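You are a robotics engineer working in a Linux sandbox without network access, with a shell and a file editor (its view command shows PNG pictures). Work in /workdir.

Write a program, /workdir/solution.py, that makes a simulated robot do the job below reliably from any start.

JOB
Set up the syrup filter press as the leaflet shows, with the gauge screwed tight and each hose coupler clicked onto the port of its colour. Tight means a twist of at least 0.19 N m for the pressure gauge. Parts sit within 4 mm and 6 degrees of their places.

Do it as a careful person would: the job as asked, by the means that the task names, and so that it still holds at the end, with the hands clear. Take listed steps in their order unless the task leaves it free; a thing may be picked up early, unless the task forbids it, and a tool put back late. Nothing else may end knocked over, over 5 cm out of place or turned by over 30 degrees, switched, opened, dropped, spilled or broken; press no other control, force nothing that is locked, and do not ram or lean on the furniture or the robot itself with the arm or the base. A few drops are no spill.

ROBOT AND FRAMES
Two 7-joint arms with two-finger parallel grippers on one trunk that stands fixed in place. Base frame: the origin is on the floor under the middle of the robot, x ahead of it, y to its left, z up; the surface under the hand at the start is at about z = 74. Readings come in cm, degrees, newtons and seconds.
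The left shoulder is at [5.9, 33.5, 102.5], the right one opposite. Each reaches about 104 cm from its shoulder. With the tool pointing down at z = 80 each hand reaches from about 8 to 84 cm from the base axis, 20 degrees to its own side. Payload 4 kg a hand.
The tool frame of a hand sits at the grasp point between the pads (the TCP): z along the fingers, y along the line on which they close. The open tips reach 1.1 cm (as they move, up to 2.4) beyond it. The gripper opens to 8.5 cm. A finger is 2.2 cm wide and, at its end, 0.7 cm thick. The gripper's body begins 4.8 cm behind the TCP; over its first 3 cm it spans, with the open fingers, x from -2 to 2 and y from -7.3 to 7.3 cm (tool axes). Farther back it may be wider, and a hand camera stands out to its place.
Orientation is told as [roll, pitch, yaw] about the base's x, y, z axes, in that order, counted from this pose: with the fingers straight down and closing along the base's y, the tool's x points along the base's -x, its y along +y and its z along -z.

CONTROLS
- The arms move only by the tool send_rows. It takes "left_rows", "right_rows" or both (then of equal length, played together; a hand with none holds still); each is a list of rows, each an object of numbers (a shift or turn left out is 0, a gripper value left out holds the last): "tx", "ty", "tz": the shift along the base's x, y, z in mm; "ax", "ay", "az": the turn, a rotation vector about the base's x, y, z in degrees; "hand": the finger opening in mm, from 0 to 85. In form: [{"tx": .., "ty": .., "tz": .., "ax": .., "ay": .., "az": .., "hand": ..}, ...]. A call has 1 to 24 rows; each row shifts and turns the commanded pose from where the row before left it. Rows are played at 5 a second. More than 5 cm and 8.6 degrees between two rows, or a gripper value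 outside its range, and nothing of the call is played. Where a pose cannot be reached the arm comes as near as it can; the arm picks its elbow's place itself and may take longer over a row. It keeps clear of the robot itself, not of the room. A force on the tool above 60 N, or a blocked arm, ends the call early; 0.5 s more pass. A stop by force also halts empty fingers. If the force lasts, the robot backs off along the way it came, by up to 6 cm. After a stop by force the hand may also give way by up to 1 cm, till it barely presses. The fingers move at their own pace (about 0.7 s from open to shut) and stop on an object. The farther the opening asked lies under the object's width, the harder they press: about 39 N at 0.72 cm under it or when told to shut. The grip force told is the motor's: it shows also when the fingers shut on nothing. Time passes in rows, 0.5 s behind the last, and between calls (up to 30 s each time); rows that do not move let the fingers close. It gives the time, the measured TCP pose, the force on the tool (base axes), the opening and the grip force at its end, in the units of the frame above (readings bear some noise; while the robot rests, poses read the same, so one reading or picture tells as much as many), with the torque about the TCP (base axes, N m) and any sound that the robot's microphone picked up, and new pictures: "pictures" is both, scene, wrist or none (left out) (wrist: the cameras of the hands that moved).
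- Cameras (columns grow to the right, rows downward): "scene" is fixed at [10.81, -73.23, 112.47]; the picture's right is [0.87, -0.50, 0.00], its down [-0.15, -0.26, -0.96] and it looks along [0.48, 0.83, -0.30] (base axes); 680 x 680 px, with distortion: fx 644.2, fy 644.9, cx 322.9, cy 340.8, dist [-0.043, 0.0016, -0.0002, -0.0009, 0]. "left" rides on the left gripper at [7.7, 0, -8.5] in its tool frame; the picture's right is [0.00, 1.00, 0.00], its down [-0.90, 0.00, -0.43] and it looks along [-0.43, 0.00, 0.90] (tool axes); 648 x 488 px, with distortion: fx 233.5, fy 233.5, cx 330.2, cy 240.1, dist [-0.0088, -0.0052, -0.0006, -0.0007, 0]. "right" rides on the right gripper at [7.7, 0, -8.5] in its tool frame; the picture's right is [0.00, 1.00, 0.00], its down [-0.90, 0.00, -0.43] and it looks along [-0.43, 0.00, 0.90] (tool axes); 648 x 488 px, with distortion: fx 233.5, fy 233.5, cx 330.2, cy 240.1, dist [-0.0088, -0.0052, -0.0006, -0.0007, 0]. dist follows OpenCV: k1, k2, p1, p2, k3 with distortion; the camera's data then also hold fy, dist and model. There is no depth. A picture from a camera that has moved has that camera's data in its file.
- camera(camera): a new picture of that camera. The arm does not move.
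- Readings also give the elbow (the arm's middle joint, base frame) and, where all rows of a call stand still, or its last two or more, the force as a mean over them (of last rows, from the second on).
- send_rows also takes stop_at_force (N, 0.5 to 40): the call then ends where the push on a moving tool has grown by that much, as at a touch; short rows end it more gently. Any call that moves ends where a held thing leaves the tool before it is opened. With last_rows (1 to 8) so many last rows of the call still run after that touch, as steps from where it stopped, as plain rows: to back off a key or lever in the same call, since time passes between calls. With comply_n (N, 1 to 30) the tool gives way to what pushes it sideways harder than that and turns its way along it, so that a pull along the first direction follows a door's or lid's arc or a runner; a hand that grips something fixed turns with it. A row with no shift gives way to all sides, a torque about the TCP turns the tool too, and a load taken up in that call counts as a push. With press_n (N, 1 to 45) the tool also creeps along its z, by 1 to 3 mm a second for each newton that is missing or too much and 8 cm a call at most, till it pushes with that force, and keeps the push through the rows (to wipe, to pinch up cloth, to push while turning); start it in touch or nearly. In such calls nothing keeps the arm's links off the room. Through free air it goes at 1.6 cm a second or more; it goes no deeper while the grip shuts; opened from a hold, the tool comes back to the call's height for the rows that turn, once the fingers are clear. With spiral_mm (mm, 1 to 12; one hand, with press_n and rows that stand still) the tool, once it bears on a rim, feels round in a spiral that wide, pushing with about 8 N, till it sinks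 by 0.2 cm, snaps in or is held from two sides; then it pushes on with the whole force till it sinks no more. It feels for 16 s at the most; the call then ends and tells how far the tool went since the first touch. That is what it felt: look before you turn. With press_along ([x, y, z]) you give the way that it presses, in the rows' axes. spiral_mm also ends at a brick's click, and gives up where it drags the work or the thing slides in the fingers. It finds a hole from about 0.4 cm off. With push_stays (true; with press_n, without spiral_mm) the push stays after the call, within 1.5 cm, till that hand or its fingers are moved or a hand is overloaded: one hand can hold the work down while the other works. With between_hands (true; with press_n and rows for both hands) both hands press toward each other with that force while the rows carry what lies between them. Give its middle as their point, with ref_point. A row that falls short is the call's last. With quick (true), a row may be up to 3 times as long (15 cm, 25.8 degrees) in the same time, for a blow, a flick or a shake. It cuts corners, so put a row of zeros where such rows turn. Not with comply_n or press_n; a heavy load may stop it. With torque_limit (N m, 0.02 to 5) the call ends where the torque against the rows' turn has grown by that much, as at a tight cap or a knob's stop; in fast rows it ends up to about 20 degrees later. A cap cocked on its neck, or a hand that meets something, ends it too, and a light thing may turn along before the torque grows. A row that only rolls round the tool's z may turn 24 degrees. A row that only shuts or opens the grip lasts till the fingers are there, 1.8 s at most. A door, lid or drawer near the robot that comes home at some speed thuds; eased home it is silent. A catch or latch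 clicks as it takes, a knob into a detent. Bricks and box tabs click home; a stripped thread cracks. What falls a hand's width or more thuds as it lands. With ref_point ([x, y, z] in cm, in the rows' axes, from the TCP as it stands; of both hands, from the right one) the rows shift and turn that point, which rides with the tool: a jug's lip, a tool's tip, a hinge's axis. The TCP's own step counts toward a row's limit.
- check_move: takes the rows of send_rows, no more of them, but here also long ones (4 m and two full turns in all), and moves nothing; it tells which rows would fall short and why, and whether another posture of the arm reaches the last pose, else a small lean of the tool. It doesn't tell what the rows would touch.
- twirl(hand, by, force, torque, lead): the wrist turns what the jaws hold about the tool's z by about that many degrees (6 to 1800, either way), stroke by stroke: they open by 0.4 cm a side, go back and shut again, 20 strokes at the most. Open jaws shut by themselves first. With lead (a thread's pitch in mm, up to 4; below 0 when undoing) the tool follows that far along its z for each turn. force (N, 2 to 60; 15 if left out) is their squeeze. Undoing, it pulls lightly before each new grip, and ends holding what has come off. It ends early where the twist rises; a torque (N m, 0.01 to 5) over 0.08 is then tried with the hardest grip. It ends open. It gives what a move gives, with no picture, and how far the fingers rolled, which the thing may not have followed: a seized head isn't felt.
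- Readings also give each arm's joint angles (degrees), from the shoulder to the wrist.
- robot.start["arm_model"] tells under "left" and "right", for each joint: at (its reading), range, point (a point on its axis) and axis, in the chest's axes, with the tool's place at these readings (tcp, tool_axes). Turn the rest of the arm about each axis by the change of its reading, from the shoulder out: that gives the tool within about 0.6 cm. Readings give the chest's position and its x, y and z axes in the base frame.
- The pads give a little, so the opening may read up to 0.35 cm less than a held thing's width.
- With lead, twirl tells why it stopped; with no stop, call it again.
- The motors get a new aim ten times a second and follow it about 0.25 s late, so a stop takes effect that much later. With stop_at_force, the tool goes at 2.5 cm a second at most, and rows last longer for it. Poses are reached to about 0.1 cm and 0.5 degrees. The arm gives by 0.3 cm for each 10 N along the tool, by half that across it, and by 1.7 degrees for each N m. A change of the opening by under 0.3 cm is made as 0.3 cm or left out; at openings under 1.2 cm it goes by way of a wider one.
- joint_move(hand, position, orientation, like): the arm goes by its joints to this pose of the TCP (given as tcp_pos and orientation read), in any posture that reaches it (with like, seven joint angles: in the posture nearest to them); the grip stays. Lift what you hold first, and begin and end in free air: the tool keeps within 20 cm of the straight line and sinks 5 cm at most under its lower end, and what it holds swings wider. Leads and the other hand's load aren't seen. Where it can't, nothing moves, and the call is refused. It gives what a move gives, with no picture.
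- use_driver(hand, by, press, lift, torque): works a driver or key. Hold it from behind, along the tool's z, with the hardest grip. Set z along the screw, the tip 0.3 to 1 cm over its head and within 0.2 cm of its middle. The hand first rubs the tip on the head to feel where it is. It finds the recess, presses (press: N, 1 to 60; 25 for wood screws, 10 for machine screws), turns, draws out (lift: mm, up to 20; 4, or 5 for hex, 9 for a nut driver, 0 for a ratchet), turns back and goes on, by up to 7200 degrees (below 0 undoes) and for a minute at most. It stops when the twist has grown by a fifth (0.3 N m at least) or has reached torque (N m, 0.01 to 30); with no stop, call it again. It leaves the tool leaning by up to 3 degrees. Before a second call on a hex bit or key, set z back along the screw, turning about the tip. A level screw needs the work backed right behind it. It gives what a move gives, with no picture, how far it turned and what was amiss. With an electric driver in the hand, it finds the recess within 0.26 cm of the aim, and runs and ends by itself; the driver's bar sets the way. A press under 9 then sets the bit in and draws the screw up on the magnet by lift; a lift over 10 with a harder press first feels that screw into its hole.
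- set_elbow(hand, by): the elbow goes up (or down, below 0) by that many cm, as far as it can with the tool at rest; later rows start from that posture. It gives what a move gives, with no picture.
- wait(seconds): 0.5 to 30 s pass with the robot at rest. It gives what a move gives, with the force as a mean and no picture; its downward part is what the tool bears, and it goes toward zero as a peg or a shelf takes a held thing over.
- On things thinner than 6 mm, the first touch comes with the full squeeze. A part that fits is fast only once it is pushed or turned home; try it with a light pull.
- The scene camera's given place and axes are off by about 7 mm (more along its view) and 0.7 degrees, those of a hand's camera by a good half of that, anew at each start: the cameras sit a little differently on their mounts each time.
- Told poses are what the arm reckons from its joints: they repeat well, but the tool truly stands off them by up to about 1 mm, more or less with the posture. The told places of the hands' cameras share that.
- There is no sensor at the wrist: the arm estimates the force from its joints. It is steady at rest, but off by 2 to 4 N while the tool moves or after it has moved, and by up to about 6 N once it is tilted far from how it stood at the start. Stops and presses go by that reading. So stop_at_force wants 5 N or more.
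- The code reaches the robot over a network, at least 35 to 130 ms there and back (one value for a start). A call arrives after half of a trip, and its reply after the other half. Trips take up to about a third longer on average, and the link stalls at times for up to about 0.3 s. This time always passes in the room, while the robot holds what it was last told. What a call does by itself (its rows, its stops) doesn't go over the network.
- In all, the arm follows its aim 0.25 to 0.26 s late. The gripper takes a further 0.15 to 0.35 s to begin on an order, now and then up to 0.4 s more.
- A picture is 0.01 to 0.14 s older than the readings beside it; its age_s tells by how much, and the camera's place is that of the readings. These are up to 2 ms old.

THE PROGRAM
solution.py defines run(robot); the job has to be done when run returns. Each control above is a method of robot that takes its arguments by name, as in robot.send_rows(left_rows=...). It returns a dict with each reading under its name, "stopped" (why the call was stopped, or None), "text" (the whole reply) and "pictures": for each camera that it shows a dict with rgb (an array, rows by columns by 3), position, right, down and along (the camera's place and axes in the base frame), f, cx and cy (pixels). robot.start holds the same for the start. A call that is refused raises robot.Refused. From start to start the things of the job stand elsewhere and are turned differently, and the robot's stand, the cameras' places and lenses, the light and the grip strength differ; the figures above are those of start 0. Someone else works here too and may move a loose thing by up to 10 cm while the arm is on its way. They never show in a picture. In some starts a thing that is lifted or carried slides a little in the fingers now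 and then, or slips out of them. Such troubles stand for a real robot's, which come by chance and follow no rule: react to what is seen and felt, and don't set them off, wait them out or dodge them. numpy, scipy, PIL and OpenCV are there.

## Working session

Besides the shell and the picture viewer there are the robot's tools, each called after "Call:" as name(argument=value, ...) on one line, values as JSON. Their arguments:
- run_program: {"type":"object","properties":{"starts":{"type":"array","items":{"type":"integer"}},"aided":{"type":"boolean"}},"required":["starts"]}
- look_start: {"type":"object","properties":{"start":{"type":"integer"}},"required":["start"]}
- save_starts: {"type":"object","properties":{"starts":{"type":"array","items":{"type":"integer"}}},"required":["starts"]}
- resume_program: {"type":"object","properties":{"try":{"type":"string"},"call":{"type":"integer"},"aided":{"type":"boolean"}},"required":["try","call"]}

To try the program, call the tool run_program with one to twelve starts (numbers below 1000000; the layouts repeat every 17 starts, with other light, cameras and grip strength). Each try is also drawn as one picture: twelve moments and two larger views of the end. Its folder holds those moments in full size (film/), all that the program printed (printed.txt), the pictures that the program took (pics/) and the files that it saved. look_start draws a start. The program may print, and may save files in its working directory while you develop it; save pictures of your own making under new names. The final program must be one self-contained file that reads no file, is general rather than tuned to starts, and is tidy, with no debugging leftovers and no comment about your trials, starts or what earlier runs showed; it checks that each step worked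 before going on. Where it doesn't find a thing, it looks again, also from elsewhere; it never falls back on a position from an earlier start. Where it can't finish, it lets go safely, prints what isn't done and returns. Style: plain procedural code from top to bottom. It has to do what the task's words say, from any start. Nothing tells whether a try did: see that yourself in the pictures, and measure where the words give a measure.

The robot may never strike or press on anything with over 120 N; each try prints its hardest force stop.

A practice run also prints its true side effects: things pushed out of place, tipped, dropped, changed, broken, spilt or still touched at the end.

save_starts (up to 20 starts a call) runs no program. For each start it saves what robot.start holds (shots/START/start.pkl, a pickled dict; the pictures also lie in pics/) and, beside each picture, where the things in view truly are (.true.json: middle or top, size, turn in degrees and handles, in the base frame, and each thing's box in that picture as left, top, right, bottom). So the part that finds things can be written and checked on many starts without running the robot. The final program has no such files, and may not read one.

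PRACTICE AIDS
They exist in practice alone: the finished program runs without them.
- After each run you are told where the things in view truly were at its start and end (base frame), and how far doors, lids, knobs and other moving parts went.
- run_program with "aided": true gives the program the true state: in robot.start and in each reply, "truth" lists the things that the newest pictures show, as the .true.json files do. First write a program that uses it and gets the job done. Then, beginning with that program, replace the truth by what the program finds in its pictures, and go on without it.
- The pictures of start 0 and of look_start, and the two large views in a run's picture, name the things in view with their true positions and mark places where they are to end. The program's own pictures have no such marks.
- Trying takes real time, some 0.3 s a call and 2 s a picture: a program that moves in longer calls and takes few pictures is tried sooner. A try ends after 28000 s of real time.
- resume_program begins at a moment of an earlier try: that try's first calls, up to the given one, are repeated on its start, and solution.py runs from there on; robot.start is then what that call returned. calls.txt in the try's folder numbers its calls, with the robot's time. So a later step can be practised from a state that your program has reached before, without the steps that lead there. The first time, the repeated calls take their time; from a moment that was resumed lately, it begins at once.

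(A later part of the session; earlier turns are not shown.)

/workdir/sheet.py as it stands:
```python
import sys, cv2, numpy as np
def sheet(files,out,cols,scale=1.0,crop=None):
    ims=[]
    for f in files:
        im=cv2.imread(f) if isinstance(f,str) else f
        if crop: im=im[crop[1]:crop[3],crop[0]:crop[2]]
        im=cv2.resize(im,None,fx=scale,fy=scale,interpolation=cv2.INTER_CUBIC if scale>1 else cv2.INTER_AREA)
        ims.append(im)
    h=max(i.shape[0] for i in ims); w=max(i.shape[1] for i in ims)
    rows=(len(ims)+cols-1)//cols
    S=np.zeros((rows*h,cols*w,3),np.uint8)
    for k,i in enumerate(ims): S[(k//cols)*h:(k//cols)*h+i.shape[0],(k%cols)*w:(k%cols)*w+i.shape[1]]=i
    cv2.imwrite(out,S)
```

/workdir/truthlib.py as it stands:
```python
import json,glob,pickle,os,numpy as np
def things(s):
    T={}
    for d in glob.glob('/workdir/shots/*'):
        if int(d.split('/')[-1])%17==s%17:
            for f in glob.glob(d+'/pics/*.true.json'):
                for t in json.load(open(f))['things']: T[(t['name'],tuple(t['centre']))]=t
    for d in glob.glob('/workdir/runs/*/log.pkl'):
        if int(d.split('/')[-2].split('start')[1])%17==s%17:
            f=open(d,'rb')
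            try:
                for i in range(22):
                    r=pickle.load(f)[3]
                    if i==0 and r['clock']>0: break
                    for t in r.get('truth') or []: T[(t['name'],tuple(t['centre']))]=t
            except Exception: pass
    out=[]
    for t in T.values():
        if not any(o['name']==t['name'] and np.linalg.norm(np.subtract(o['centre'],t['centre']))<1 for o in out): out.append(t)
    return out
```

```bash
cd /workdir && cat src/d_plan.py
```

```text
# ---------------------------------------------------------------- choosing a grip

APPROACH, LIFT, OPEN_BY = 5.0, 7.5, 1.2
DIRECT = 2.0  # a way that costs more is worse than laying the part down and gripping it anew
ANYWHERE_ELSE = 12.0  # the cost of a rest from which the part will have to be laid down once more


def side_grips(base, extra, width, half, heights, floors, overhangs, most_tilt, breadth=None):
    """Grips across a width, along the y of a base frame; the more of the face lies under the pads, the cheaper.

    The face reaches half to either side and over some heights. The pads end at a floor
    height and overhang the edge of the face that is farther from the hand.
    """
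    breadth = breadth or half
    face = np.array(list(product(np.linspace(-breadth, breadth, 15), [0], np.linspace(*heights, 25))))
    for tilt, floor, overhang in product(span(most_tilt, 10), floors, overhangs):
        sine, cosine = np.sin(np.radians(min(abs(tilt), 90))), np.cos(np.radians(tilt))
        for side in {np.sign(tilt) or 1, np.sign(tilt) or -1}:
            tips = frame((side * (1.1 * abs(cosine) - half - overhang), 0, floor + 1.1 * sine), 0, tilt)
            x, _, z = apply(inv(tips), face).T
            covered = (abs(x) < 1.1) & (z > 0) & (z < 3.7)
            area = covered.mean() * 2 * breadth * np.ptp(heights)
            if area > 0.9:
                cost = extra + 1.2 / area + 0.3 * abs(x[covered].mean()) + ((tilt - 10) / 130) ** 2
                tool = backed(base @ tips @ FINGERS_DOWN, tip_reach(width))
                yield Record(tool=tool, width=width, opening=width + OPEN_BY, slack=0.0, cost=cost)


@lru_cache(None)
def grips_on(kind):
    """The tool poses, in a part's frame, by which it is best held."""
    if kind in THICK:
        floors = (EAR_TOP + 0.3, TALL["frame"] + 0.25, TALL["waffle"] + 0.25)
        tab = (EAR_TOP, TALL[kind]), floors, (-0.25, 0.25, 0.75, 1.25, 1.75), 90
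        return [*side_grips(frame(), 0, TAB_WIDTH, THICK[kind] / 2, *tab),
                *side_grips(frame(yaw=90), 0.4, THICK[kind], TAB_WIDTH / 2, *tab)]
    if kind in COUPLERS:
        return [*side_grips(frame(), 0, 2 * COUPLER_RADIUS, COUPLER_RADIUS, (0, 2.4), (0.3,), (-0.25, -0.8), 140, 0.5)]
    return [*side_grips(frame(), 0, GAUGE_WIDTH, 0.85, (1.35, 3.0), (0.6, 1.1), (0.25, 0.5, 0.8), 150, 0.5)]


def rim_grips(kind):
    """Yields grips on the ears, sides and foot of a plate, and on a frame's bars, for when its tab is out of reach."""
    half, ear = THICK[kind] / 2, frame((0, 0, (EAR_LOW + EAR_TOP) / 2), roll=-90)
    yield from side_grips(ear, 1, EAR_TOP - EAR_LOW, half, (5.45, 7.2), (5.7,), (-0.25, 0.25, 0.75), 90)
    upper, lower = [(5.45, 6.3, -90), (7.2, 8.75, -90), (4.5, EAR_TOP, 0)], [(5.45, 2, -90), (0, 0, 180), (4, 0, 180)]
    for y, z, roll in upper + lower * (kind != "wedge"):
        rim = frame((0, y, z), roll=roll) @ frame(yaw=90)
        yield from side_grips(rim, 1, THICK[kind], 1.5, (-2.5, 0), (-2.5,), (0,), 50)
    bars = [(4.83, 4.6, 0, 1.25), (0, 0.65, 90, 1.3), (2.8, 8.15, 90, 2.5)] * (kind == "frame")
    for (y, z, yaw, width), pitch in product(bars, (90, -90)):
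        face = frame((0, y, z), pitch=pitch) @ frame(yaw=yaw)
        yield from side_grips(face, 0.8, width, 1.1, (-half, half), (0.3 - half,), (0,), 40)


def pinch_pose(width, middle, flip, roll, tilt, depth, along, aside):
    """A tool pose across a coupler's axis, or from end to end where the width is its length."""
    if width == COUPLER_LENGTH:
        tips = frame((0, along, middle), pitch=90 + tilt / 4) @ frame((0, 0, -depth), 90 + flip)
    else:
        tips = frame((0, 0, middle + along), pitch=90 + tilt) @ frame((0, aside, -depth), flip)
    return backed(frame(yaw=roll) @ tips @ FINGERS_DOWN, tip_reach(width))


def pinches(part):
    """Yields the roomiest finger tip grips on a coupler that lies in a corner, by a random search."""
    top, body = heading(part.pose[2, :2]), Record(pose=part.pose, solids=part.solids[:2])
    low, high = np.array([[top - 50, -60, 0.3, -0.6, -0.3], [top + 50, 60, 0.9, 0.6, 0.3]])
    styles = (2 * COUPLER_RADIUS, 1.2), (BARB_WIDTH, 4.3), (COUPLER_LENGTH, COUPLER_LENGTH / 2)
    for (width, middle), hand, flip in product(styles, HANDS, (0, 180)):
        world = surroundings(part, added=[body] * (width == BARB_WIDTH))
        trials = S.random.uniform(low, high, (150, 5))
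        for scatter in (0.15, 0.1, 0.06, 0.04, 0.02, 0):
            tools = np.array([pinch_pose(width, middle, flip, *trial) for trial in trials])
            keys = with_retreat(way_down_to(part.pose) @ tools[:, None])
            room = np.min([clearance(hand, keys[:, key], width + gap, world)
                           for key, gap in ((1, 0), (1, 0.9), (2, 0.9), (3, 0.9))], 0)
            costs = (3.0 - 4 * np.minimum(room, 0.3) - trials[:, 2] + abs(trials[:, 3:]) @ (0.3, 1)
                     + 20 * np.maximum(strain(hand, keys).max(1) - 0.9, 0))
            best = np.argsort(costs)[:10]
            jitter = S.random.normal(size=(60, 5)) * (high - low) * scatter
            trials = np.vstack([trials[best], np.clip(trials[S.random.choice(best, 60)] + jitter, low, high)])
        if room[best[0]] > -0.5:
            yield Record(tool=tools[best[0]], width=width, opening=width + 0.9, cost=costs[best[0]],
                         slack=max(0.1 - room[best[0]], 0))


def symmetries(kind):
    return np.array([frame(yaw=yaw) for yaw in range(0, 360, 180 if kind in THICK else 15)])


def effort(hand, tools, slack=0.0):
    """The cost of the hardest among some tool poses (last axis); infinite out of reach."""
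    most = strain(hand, tools).max(-1)
    return np.where(most <= 1 + slack / 2, 0.7 * most ** 2, np.inf)


def way_down_to(pose):
    return np.array([shifted(pose, LIFT * UP), pose])


def with_retreat(tools):
    """Adds the poses by which the open hand leaves the last of some tool poses."""
    last = tools[..., -1:, :, :]
    return np.concatenate([tools, backed(last, APPROACH / 2), backed(last, APPROACH)], -3)


def unobstructed(hand, options, costs, width, opening, world, slack):
    """Which rows of tool poses are within reach and, but for some slack, touch nothing."""
    left = np.flatnonzero(np.isfinite(costs))
    for keys, gap in ((np.s_[-3:-2], width), (np.s_[-3:], opening), (np.s_[:-3], width)):
        if len(left):
            spare = clearance(hand, options[left, keys].reshape(-1, 4, 4), gap, world)
            left = left[spare.reshape(len(left), -1).min(1) >= -slack]
    return left


def plans(part, goals, most=20.0, grips=None):
    """Yields ways to take a part and set it at one of the goals, the cheapest first, up to a cost."""
    world, turns, grips = surroundings(part), symmetries(part.kind), grips or grips_on(part.kind)
    tools = np.array([grip.tool for grip in grips])[:, None, None]
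    ways = [way_down_to(part.pose)] + [goal.way for goal in goals]
    keys = [with_retreat(way @ turns[:, None] @ tools) for way in ways]
    efforts = {hand: [effort(hand, options) for options in keys] for hand in HANDS}
    queue = [(grip.cost + goal.cost + efforts[hand][0][g].min() + efforts[hand][n][g].min(), hand, g, n, ())
             for hand, (g, grip), (n, goal) in product(HANDS, enumerate(grips), enumerate(goals, 1))]

    @lru_cache(None)
    def free(hand, g, n):
        return unobstructed(hand, keys[n][g], efforts[hand][n][g], grips[g].width, grips[g].opening,
                            goals[n - 1].world if n else world, grips[g].slack)

    heapify(queue)
    while queue and queue[0][0] < most:
        cost, hand, g, n, checked = heappop(queue)
        grip, goal = grips[g], goals[n - 1]
        if checked:
            yield Record(hand=hand, grip=grip, tool=turns[checked[0]] @ grip.tool, goal=goal, cost=cost)
        elif len(free(hand, g, 0)) and len(free(hand, g, n)):
            firsts, lasts = free(hand, g, 0), free(hand, g, n)
            swing = (posture(hand, keys[0][g][firsts, 0]).joints[:, None]
                     - posture(hand, keys[n][g][lasts, 0]).joints)
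            total = efforts[hand][0][g][firsts, None] + efforts[hand][n][g][lasts] + norm(swing, axis=2) / 1000
            heappush(queue, (grip.cost + goal.cost + total.min(), hand, g, n, (firsts[total.min(1).argmin()],)))


def cheapest(part, goals, most):
    return next((plan.cost for plan in plans(part, goals, most)), np.inf)


def deliveries(hand, part, goals):
    """Yields the tool poses that take a held part to one of the goals, the cheapest first."""
    now, width = tool_pose(hand), opening_of(hand)
    grips = symmetries(part.kind)[:, None] @ inv(part.pose) @ now
    for slack in (0.1, 0.25, 0.45):
        found = []
        for goal in goals:
            keys = with_retreat(goal.way @ grips)
            swing = norm(posture(hand, keys[:, 0]).joints - posture(hand, now).joints, axis=1)
            costs = goal.cost + effort(hand, keys, slack) + np.sqrt(swing) / 25
            found += [(costs[n], keys[n, :-2])
                      for n in unobstructed(hand, keys, costs, width, width + OPEN_BY, goal.world, slack)]
        for _, tools in sorted(found, key=lambda one: one[0])[:2]:
            yield tools


def on_stand(x, y, z, yaw=0.0):
    return S.stand.pose @ frame((x, y, z), yaw)


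def in_stand(part):
    return inv(S.stand.pose) @ part.pose


def along_rails(plate):
    return apply(in_stand(plate), (0, 0, EAR_LOW))[0]


def stack_end():
    """Where the plates that hang in the stand end, along its x."""
    return max([HEAD_FACE] + [along_rails(plate) + THICK[plate.kind] / 2 for plate in S.stack])


def stack_place(index):
    """Where the middle of a plate of the closed stack belongs, along the stand's x."""
    return HEAD_FACE + sum(THICK[kind] + 0.01 for kind in STACK[:index]) + THICK[STACK[index]] / 2


def pushed_stack(face):
    """The plates in the stand as they will be when pushed as far as a face."""
    pushed = []
    for plate in S.stack[::-1]:
        excess = max(along_rails(plate) + THICK[plate.kind] / 2 - face, 0)
        pushed.insert(0, thing(plate.kind, shifted(plate.pose, -excess * S.stand.pose[:3, 0])))
        face -= THICK[plate.kind]
    return pushed


def plate_goal(part, gap):
    """Down behind the stack and along the rails: home, or short of it by a gap, to be gripped anew."""
    half = THICK[part.kind] / 2
    end = stack_end() + gap + half if gap else stack_place(len(S.stack))
    entry = end if gap else min(stack_end() + half + 0.7, (stack_end() + TAIL_FACE) / 2)
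    top = PLATE_SEAT + max([EAR_TOP] + [TALL[plate.kind] for plate in S.stack]) + 2.0
    corners = (entry, top), (entry, PLATE_SEAT + 0.25), (end, PLATE_SEAT + 0.25), (end, PLATE_SEAT)
    cost = 0 if not gap else 1.0 + 0.1 * gap if end + half + 0.5 < TAIL_FACE else np.inf
    return Record(way=np.array([on_stand(x, 0, z) for x, z in corners]), cost=cost,
                  world=surroundings(part, *S.stack, added=pushed_stack(end - half)))


def port_pose(kind, height):
    return on_stand(PORT_X, PORT_Y if COLOUR[kind] == "green" else -PORT_Y, height)


def goals_for(part):
    """Where a part belongs: each goal has the part's way in, a cost, and what is in the way."""
    if part.kind in THICK:
        return [plate_goal(part, gap) for gap in (0, 2.2, 4.0)]
    if part.kind in COUPLERS:
        way = [port_pose(part.kind, PORT_TOP + 2), port_pose(part.kind, PORT_SEAT)]
    else:
        way = [on_stand(PORT_X, 0, z, yaw) for z, yaw in
               ((PIPE_TOP + 2, 0), (PIPE_SEAT, -30), (PIPE_SEAT, 30), (PIPE_SEAT, 0))]
    return [Record(way=np.array(way), cost=0, world=surroundings(part))]


def seat_of(part):
    return goals_for(part)[0].way[-1]


def free_spots(part, count):
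    """Roomy places on the table, well away from its edges."""
    spots = S.stand.pose[:3, 3] + level_shifts(44, 1)
    outside, near = off_table(spots), (S.stand.pose[:3, 3] + part.pose[:3, 3]) / 2
    merit = (distance(gather(others(part)), spots + 3 * UP, 9.0) - 0.04 * norm(spots - near, axis=1)
             - np.where(outside < 0, 0.3 * np.maximum(outside + 4, 0), np.inf))
    for _ in range(count):
        best = spots[merit.argmax()]
        merit[norm(spots - best, axis=1) < 10] = -np.inf
        yield best


def grounded(kind, turn):
    """The pose of a part, so turned, that rests on the origin."""
    points = apply(turn, skin(solids(kind), 0.5))
    return shifted(turn, -np.r_[points[:, :2].mean(0), points[:, 2].min()])


def resting_poses(kind, spot):
    """The ways in which a part can be left at a spot of the table."""
    turns = [frame()] * (kind == "gauge") + [frame(yaw=yaw, pitch=90) for yaw in range(0, 360, 30)]
    return [shifted(grounded(kind, turn), spot) for turn in turns]


def rest_goal(part, pose, cost=0.0):
    return Record(way=way_down_to(shifted(pose, 0.1 * UP)), cost=cost, world=surroundings(part))


def layovers(part, most):
    """Goals at which a part can be left to be gripped anew, each with the cost of bringing it on from there."""
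    found, present, goals = [], part.pose, goals_for(part)
    rolls = (0, SIDEWAYS, -SIDEWAYS) if part.kind in THICK else ()
    groups = [(-0.2, [part.slot @ grounded(part.kind, frame(roll=roll)) for roll in rolls])]
    groups += [(0.8, resting_poses(part.kind, spot)) for spot in free_spots(part, 5)]
    for room, poses in groups:
        for part.pose in poses if sum(goal.cost < ANYWHERE_ELSE - 2 for goal in found) < 8 else ():
            if room_for(gather(others(part)), part.pose[None], skin(part.solids, 1.0))[0] > room:
                upright = [goal for goal in found if lean(goal.way[-1]) < 80]
                onward = min(cheapest(part, goals, most), 0.5 + cheapest(part, upright, 2 * most))
                far = 0.02 * norm(difference(present, part.pose)[0])
                found.append(rest_goal(part, part.pose, min(onward + far, ANYWHERE_ELSE - far)))
    part.pose = present
    return found
```

```bash
cd /workdir && ./pr 026_start79 '.' 200 | head -42; cat off.py; cat t_survey.py
```

```text
   #1 1.0 send_ l  [42.74, 10.39, 113.04] [0.0, -0.1, -0.1] F [0.8, 0.1, 0.8] T [0.1, -0.1, 0.01] w 8.52
   #2 10.3 joint l  [44.02, 21.1, 112.97] [-0.1, 26.1, 179.8] F [0.0, 1.3, 0.4] T [-0.21, 0.02, 0.11] w 8.52
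   #3 11.4 send_ r  [43.21, -30.13, 113.06] [0.0, -0.1, 0.0] F [-1.5, 1.4, -0.3] T [-0.31, -0.34, 0.03] w 8.52
   #4 20.4 joint r  [43.96, -26.87, 112.99] [-0.2, 26.1, 179.8] F [-0.8, -1.0, -2.8] T [0.08, -0.41, 0.01] w 8.52
   #5 camera left
   #6 camera right
first stand [ 40.76   5.5   87.5    0.     0.   -97.32] edge 0.71 col 1.0 err [ 0.06 -0.   -0.  ] true yaw -97.0 tilt 0
first frame rack [44.61 34.62 76.5   0.   -0.   79.99] edge 0.56 col 0.14 err [ 0.11  0.02 -0.  ] true yaw -100.0 tilt 0
first waffle rack [ 41.13 -29.68  76.5    0.    -0.   -90.84] edge 0.64 col 1.0 err [0.03 0.02 0.  ] true yaw -91.0 tilt 0
   mounts [ 0.33  0.36 -0.16 -0.41  0.08 -0.18] [ 0.21  0.21 -0.22 -0.33  0.1   0.2 ]
   #8 31.8 send_ l  [31.94, 49.52, 109.97] [0.0, 0.0, -119.7] F [0.2, 0.3, 0.9] T [-0.05, -0.13, 0.09] w 8.52
   #10 35.2 send_ r  [41.63, -27.44, 100.93] [-3.3, 0.8, 103.0] F [-0.3, -0.3, 1.8] T [-0.13, -0.16, 0.08] w 8.52
   #11 36.4 send_ r  [41.26, -27.53, 98.92] [0.1, 0.0, 90.0] F [-0.2, 1.0, -1.7] T [-0.24, -0.17, 0.05] w 8.52
   #12 camera right
   #14 39.5 send_ r  [31.96, -38.47, 110.05] [0.1, -0.4, 60.2] F [1.5, 2.5, -0.8] T [-0.44, 0.18, 0.0] w 8.52
   #16 42.9 send_ l  [44.57, 32.49, 98.86] [0.0, 0.0, -90.1] F [0.1, 0.7, 1.9] T [-0.06, 0.0, 0.06] w 8.52
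   #17 camera left
second stand [ 40.74   5.48  87.5    0.     0.   -97.26] edge 0.69 col 1.0 err [ 0.04 -0.02 -0.  ] true yaw -97.0 tilt 0
second frame rack [44.6  34.6  76.5   0.   -0.   79.93] edge 0.55 col 0.26 err [ 0.1  0.  -0. ] true yaw -100.0 tilt 0
second waffle rack [ 41.14 -29.69  76.5    0.    -0.   -90.84] edge 0.65 col 1.0 err [0.04 0.01 0.  ] true yaw -91.0 tilt 0
second leaflet [53.06  2.78 84.54  0.63 29.79 -1.22] edge 0.84 col 1.0
second plinth [52.32  3.03 76.29 -0.   -0.   -2.1 ] edge 0.69 col 1.0
   mounts [ 0.32  0.36 -0.15 -0.4   0.1  -0.2 ] [ 0.2   0.2  -0.21 -0.33  0.12  0.17]
glimpse red coupler [ 48.55 -15.36  75.15 -84.63 -30.62 109.89] edge 0.42 col 1.0 err [0.05 0.04 0.05] true yaw 111.0 tilt 90
   mounts [ 0.32  0.36 -0.15 -0.4   0.1  -0.2 ] [ 0.2   0.2  -0.21 -0.33  0.12  0.17]
glimpse green coupler [ 26.22 -22.29  75.15 -53.85  72.12  36.75] edge 0.35 col 1.0 err [0.02 0.01 0.05] true yaw 39.0 tilt 90
   mounts [ 0.32  0.36 -0.15 -0.4   0.1  -0.2 ] [ 0.2   0.2  -0.21 -0.33  0.12  0.17]
glimpse gauge [25.93 11.05 75.54 -0.    0.    4.5 ] edge 0.73 col 1.0 err [0.03 0.05 0.04] true yaw 57.0 tilt 0
   mounts [ 0.32  0.36 -0.15 -0.4   0.1  -0.2 ] [ 0.2   0.2  -0.21 -0.33  0.12  0.17]
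PLAN frame l3.0/-10:0.4
   #19 51.9 send_ l  [44.55, 32.53, 98.88] [0.1, -0.1, -90.1] F [0.0, 0.7, 1.9] T [-0.07, -0.01, 0.06] w 4.24
   #20 55.2 send_ l  [44.06, 30.87, 95.86] [-4.1, 1.0, -171.7] F [0.5, 0.4, 1.6] T [-0.1, 0.13, 0.15] w 4.24
   #21 58.6 send_ l  [43.6, 29.03, 92.66] [-3.0, -8.4, 100.5] F [0.1, 2.0, 1.0] T [-0.34, -0.04, 0.14] w 4.24
   #22 60.0 send_ l  [43.44, 28.61, 91.89] [-0.1, -10.1, 80.1] F [0.6, 1.3, 0.8] T [-0.2, 0.2, 0.09] w 4.24
   #23 camera left
track frame [43.71 29.65 80.6   0.   -0.   79.97] edge 0.67 col 1.0 err [ 0.11  0.05 -0.  ] true yaw -100.0 tilt 0
   #24 63.0 send_ l {'stop_at_force': 10} [43.72, 29.41, 87.0] [0.0, -10.1, 80.2] F [-0.6, 0.5, 1.6] T [-0.01, -0.14, 0.05] w 4.24
   #25 64.7 send_ l  [43.74, 29.4, 87.03] [0.0, -10.1, 80.2] F [-0.1, 0.6, 1.5] T [-0.01, -0.08, 0.05] w 3.0
   #26 67.1 send_ l  [43.7, 29.42, 94.56] [-0.1, -10.1, 80.2] F [-0.5, 1.0, 0.4] T [-0.17, -0.02, 0.03] w 3.0
   #28 71.3 send_ l  [50.38, 21.38, 113.95] [0.1, -10.1, 81.2] F [0.0, 1.6, -0.8] T [-0.3, 0.14, 0.13] w 3.0
   #29 74.9 send_ l  [41.32, 9.21, 99.6] [0.2, -10.1, 82.8] F [0.7, 1.5, -0.4] T [-0.11, 0.17, 0.0] w 3.0
   #30 camera left
"""offline helpers: load the sources, logs; draw"""
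import glob, pickle, time, sys, os
src=''.join(open(f).read() for f in sorted(glob.glob('/workdir/src/*.py')))
open('/workdir/tmp/_all.py','w').write(src)
exec(compile(src,'/workdir/tmp/_all.py','exec'),globals())
np.set_printoptions(precision=2,suppress=True,linewidth=200)
from sheet import sheet
import truthlib
def load(d):
    out=[]
    if not os.path.exists(d+'/log.pkl'): d=glob.glob(f'/workdir/runs/{d}')[0]
    with open(d+'/log.pkl','rb') as f:
        while True:
            try: e=pickle.load(f)
            except Exception: break
            r=e[3]
            for c,p in (r.get('pictures') or {}).items(): p['rgb']=cv2.imdecode(p['rgb'],1)[:,:,::-1]
            out.append(e)
    return out
class Fake:
    Refused=Exception
    def __init__(s,start): s.start=start
def draw(view,items=None,scale=2,crop=None):
    im=cv2.resize(view.rgb.astype(np.uint8)[:,:,::-1],None,fx=scale,fy=scale,interpolation=cv2.INTER_CUBIC).copy()
    items=S.things if items is None else items
    for it in items:
        world=gather(others(it)+[it,view.gripper])
        try: _,at,_=seen_edges(view,it,world,sample_step(it)/1.5)
        except ValueError: continue
        for u,v in (at+0.5)*scale-0.5: cv2.circle(im,(int(round(u*8)),int(round(v*8))),5,(255,0,255),-1,cv2.LINE_AA,3)
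    if crop is not None:
        c=(pixels(projection(view),np.array([crop[0]]))[0]*scale).astype(int); h=crop[1]
        im=cv2.copyMakeBorder(im,h,h,h,h,0); c=np.clip(c,0,[im.shape[1]-2*h,im.shape[0]-2*h]); im=im[c[1]:c[1]+2*h,c[0]:c[0]+2*h]
    return im
def truth_world(s):
    """fills S.things from the saved truth of a layout"""
    begin(Fake(pickle.load(open(f'/workdir/shots/{s%17}/start.pkl','rb'))))
    T=truthlib.things(s); nc=0
    st=[t for t in T if 'stand' in t['name']][0]
    S.stand=thing('stand',frame((*st['centre'][:2],74),st['yaw'])); S.things.append(S.stand)
    lf=[t for t in T if 'leaflet' in t['name']] or [dict(centre=[st['centre'][0]+25.5,st['centre'][1]],yaw=-90)]
    base=frame((*lf[0]['centre'][:2],74),lf[0]['yaw']+90)@frame((-9.63,0,0))
    S.things+=[thing('plinth',base),thing('leaflet',base@LEAFLET_ON_PLINTH)]
    for t in T:
        c=t['centre']
        if t['name'] in ('end plate','closing wedge'):
            rack='frame rack' if t['name']=='end plate' else 'waffle rack'; P=frame((*c[:2],74),t['yaw'])@frame((10 if rack=='frame rack' else -7.5,0,0))
            S.things.append(thing(rack.replace('rack','holder'),P))
            S.things+=[thing(k,P@frame(sl)) for sl,k in zip(slots(rack),RACKS[rack])]
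        if 'gauge' in t['name']: S.things.append(thing('gauge',frame((*c[:2],74))))
        if 'coupler' in t['name']:
            S.things.append(thing(COUPLERS[nc],frame((*c[:2],75.14),t['yaw'])@frame((-2.3,0,0),0,90))); nc+=1
def restore(st):
    S.things=[thing(k,p.copy()) for k,p in st['things']]; S.mount=dict(st['mount'])
    if S.things: S.stand=S.things[0]
def views_of(L):
    """(index in log, view) for each camera call"""
    out=[]; last=L[0][3]
    for i,(n,name,k,r,st) in enumerate(L):
        if name=='camera' and k['camera']!='scene': out.append((i,make_view(k['camera'],{**last,'pictures':r['pictures']})))
        elif 'left_tcp_pos' in r: last=r
    return out
def show(d,which,cols=3,scale=1,over=True):
    L=load(d); begin(Fake(L[0][3])); V=dict(views_of(L)); ims=[]
    for i in which:
        restore(L[min(i+1,len(L)-1)][4]); ims.append(draw(V[i],None if over else [],scale=scale))
    sheet(ims,'/workdir/tmp/s.png',cols)
def zoom(d,which,kind,cols=3,scale=4,half=220,over=True):
    L=load(d); begin(Fake(L[0][3])); V=dict(views_of(L)); ims=[]
    for i in which:
        restore(L[min(i+1,len(L)-1)][4]); v=V[i]
        it=min([t for t in S.things if t.kind==kind],key=lambda t:norm(t.pose[:3,3]-v.gripper.pose[:3,3]))
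        ims.append(draw(v,None if over else [],scale=scale,crop=(apply(it.pose,(0,0,8 if kind in THICK else 2)),half)))
    sheet(ims,'/workdir/tmp/s.png',cols)
def state_at(d,i):
    """S as it was after call i"""
    L=load(d); begin(Fake(L[0][3])); restore(L[min(i+1,len(L)-1)][4])
    S.reply=[e[3] for e in L[:i+1] if 'left_tcp_pos' in e[3]][-1]; S.aim={h:tool_pose(h) for h in HANDS}
    inside = lambda t: (abs(in_stand(t)[:2, 3]) < (12, 7)).all()
    S.stack = sorted([t for t in S.things if t.kind in THICK and inside(t) and t.pose[2, 3] < 77], key=lambda t: in_stand(t)[0, 3])
    S.fitted = [t for t in S.things if t.kind in COUPLERS and inside(t) and t.pose[2, 3] < 86]
    return L
def nearest(hand): return min([t for t in S.things if t.kind in COLOUR],key=lambda t:norm(apply(t.pose,(0,0,10 if t.kind in THICK else 2))-tool_pose(hand)[:3,3]))
def entries(d):
    f=open(d+'/log.pkl','rb')
    while True:
        try: yield pickle.load(f)
        except Exception: return
def dirs(args): return [x for a in args for x in sorted(glob.glob('/workdir/runs/'+a))]
def decode(r):
    return {c:{**p,'rgb':cv2.imdecode(p['rgb'],1)[:,:,::-1]} for c,p in r['pictures'].items()}
def middle_of(p): return apply(p.pose,(0,0,(TALL.get(p.kind) or {'gauge':3.07,'stand':27}.get(p.kind,4.58))/2))
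def truth_for(p,truth):
    c=[t for t in truth if t['name']==_NAMES[p.kind]]
    return min(c,key=lambda t:norm(middle_of(p)-t['centre'])) if c else None
def set_stack():
    inside = lambda t: (abs(in_stand(t)[:2, 3]) < (12, 7)).all()
    S.stack = sorted([t for t in S.things if t.kind in THICK and inside(t) and t.pose[2, 3] < 77], key=lambda t: in_stand(t)[0, 3])
    S.fitted = [t for t in S.things if t.kind in COUPLERS and inside(t) and t.pose[2, 3] < 86]
def looks(d):
    """yields (n, hand, reply with pictures, truth) with S restored to before the look"""
    for n,name,k,r,st in entries(d):
        if n==0: begin(Fake(r))
        if 'left_tcp_pos' in r: S.reply=r
        for h in HANDS:
            if name=='send_rows' and k.get(h+'_rows',[{}])[0].get('hand')==0: S.lifted_by=tool_pose(h)
        if name=='camera' and k['camera']!='scene' and len(st['things'])>8:
            restore(st); set_stack(); yield n,k['camera'],(lambda: make_view(k['camera'],{**S.reply,'pictures':decode(r)})),r.get('truth')
def case_views(c):
    begin(Fake(c['start'])); restore(c['state']); set_stack()
    corners = np.vstack([apply(t.pose, skin(t.solids, 30)) for t in S.things]); S.ground = cv2.convexHull(corners[:, :2].astype(np.float32))
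    return [make_view(h,{**r,'pictures':decode(r)}) for h,r in c['views']]
def full_state(d,i=None):
    """S at call i (the last if None), with ground and slots; returns log"""
    L=load(d); i=len(L)-2 if i is None else i
    begin(Fake(L[0][3])); first=[e[4] for e in L if len(e[4]['things'])>12][0]; restore(first)
    ground=cv2.convexHull(np.vstack([apply(t.pose, skin(t.solids, 30)) for t in S.things])[:,:2].astype(np.float32)); was=S.things
    restore(L[min(i+1,len(L)-1)][4]); S.ground=ground
    S.reply=[e[3] for e in L[:i+1] if 'left_tcp_pos' in e[3]][-1]; S.aim={h:tool_pose(h) for h in HANDS}
    set_stack(); S.stack=[t for t in S.stack if lean(t.pose)<10]
    for t in others(*S.stack):
        if t.kind in THICK and lean(t.pose)>10:
            free=[w for w in was if w.kind==t.kind and all(norm(w.pose[:3,3]-o.pose[:3,3])>1 for o in S.things if o.kind==t.kind)]
            t.slot=max(free,key=lambda w:norm(in_stand(w)[:3,3])).pose
    return L
from off import *
import off
"""replays the survey on logged pictures"""
M={}
for d in dirs(sys.argv[1:]):
    vs=[]; s=int(d.split('start')[-1])
    for n,name,k,r,st in entries(d):
        if n==0: begin(Fake(r)); start=r
        if 'left_tcp_pos' in r: S.reply=r
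        if len(st['things'])>8: break
        if name=='camera': vs.append(make_view(k['camera'],{**S.reply,'pictures':decode(r)}))
    views=[make_view(h,{**start,'pictures':decode(start)}) for h in HANDS]+vs[:2]; t0=time.time()
    for kind in ('stand',*RACKS): S.things.append(detect(kind,views))
    S.stand=S.things[0]; sc=[t.score for t in S.things]
    refine(S.things,views,(0.7,0.7,0,0,0,3),(14,10,8,5,3,2,1.5),calibrate=HANDS); m1=dict(S.mount); e1=[edge_share(t,views)[0] for t in S.things]
    views+=vs[2:]
    refine(S.things,views,(0.7,0.7,0,0,0,3),(8,5,3,2,1.5,1.5),calibrate=HANDS)
    T=truthlib.things(s); out=[]
    for it,name,h in zip(S.things,('stand','holder','holder'),(13.5,2.5,2.5)):
        c=apply(it.pose,h*UP); ts=[t for t in T if name in t['name']]; t=min(ts,key=lambda t:norm(c-t['centre'])) if ts else None
        out.append((c-t['centre'])[:2] if t and norm(c-t['centre'])<20 else '?')
    res=[]
    for v in views[2:4]:
        h=v.hand; cam=inv(v.gripper.pose)@v.told; p=np.array([0,0,1.5]); pe=[]
        for rim in pad_rims(v):
            _,at,nr=seen_edges(v,rim,gather([rim]),.25); pe.append(np.median(abs(find_edges(v,at,nr,8)[0])))
        res+=[h[0],np.array(pe),*[(cam[:3,:3].T@(apply(cam@m[h]@inv(cam@S.mount[h]),p)-p)) for m in (st['mount'],)], round(norm(apply(cam@m1[h]@inv(cam@S.mount[h]),p)-p),2)]
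    print(d[-11:],np.array(sc),np.array(e1),*out,*res,round(time.time()-t0),flush=True)
    M[d]=dict(S.mount)
pickle.dump(M,open('tmp/mounts.pkl','wb'))
```

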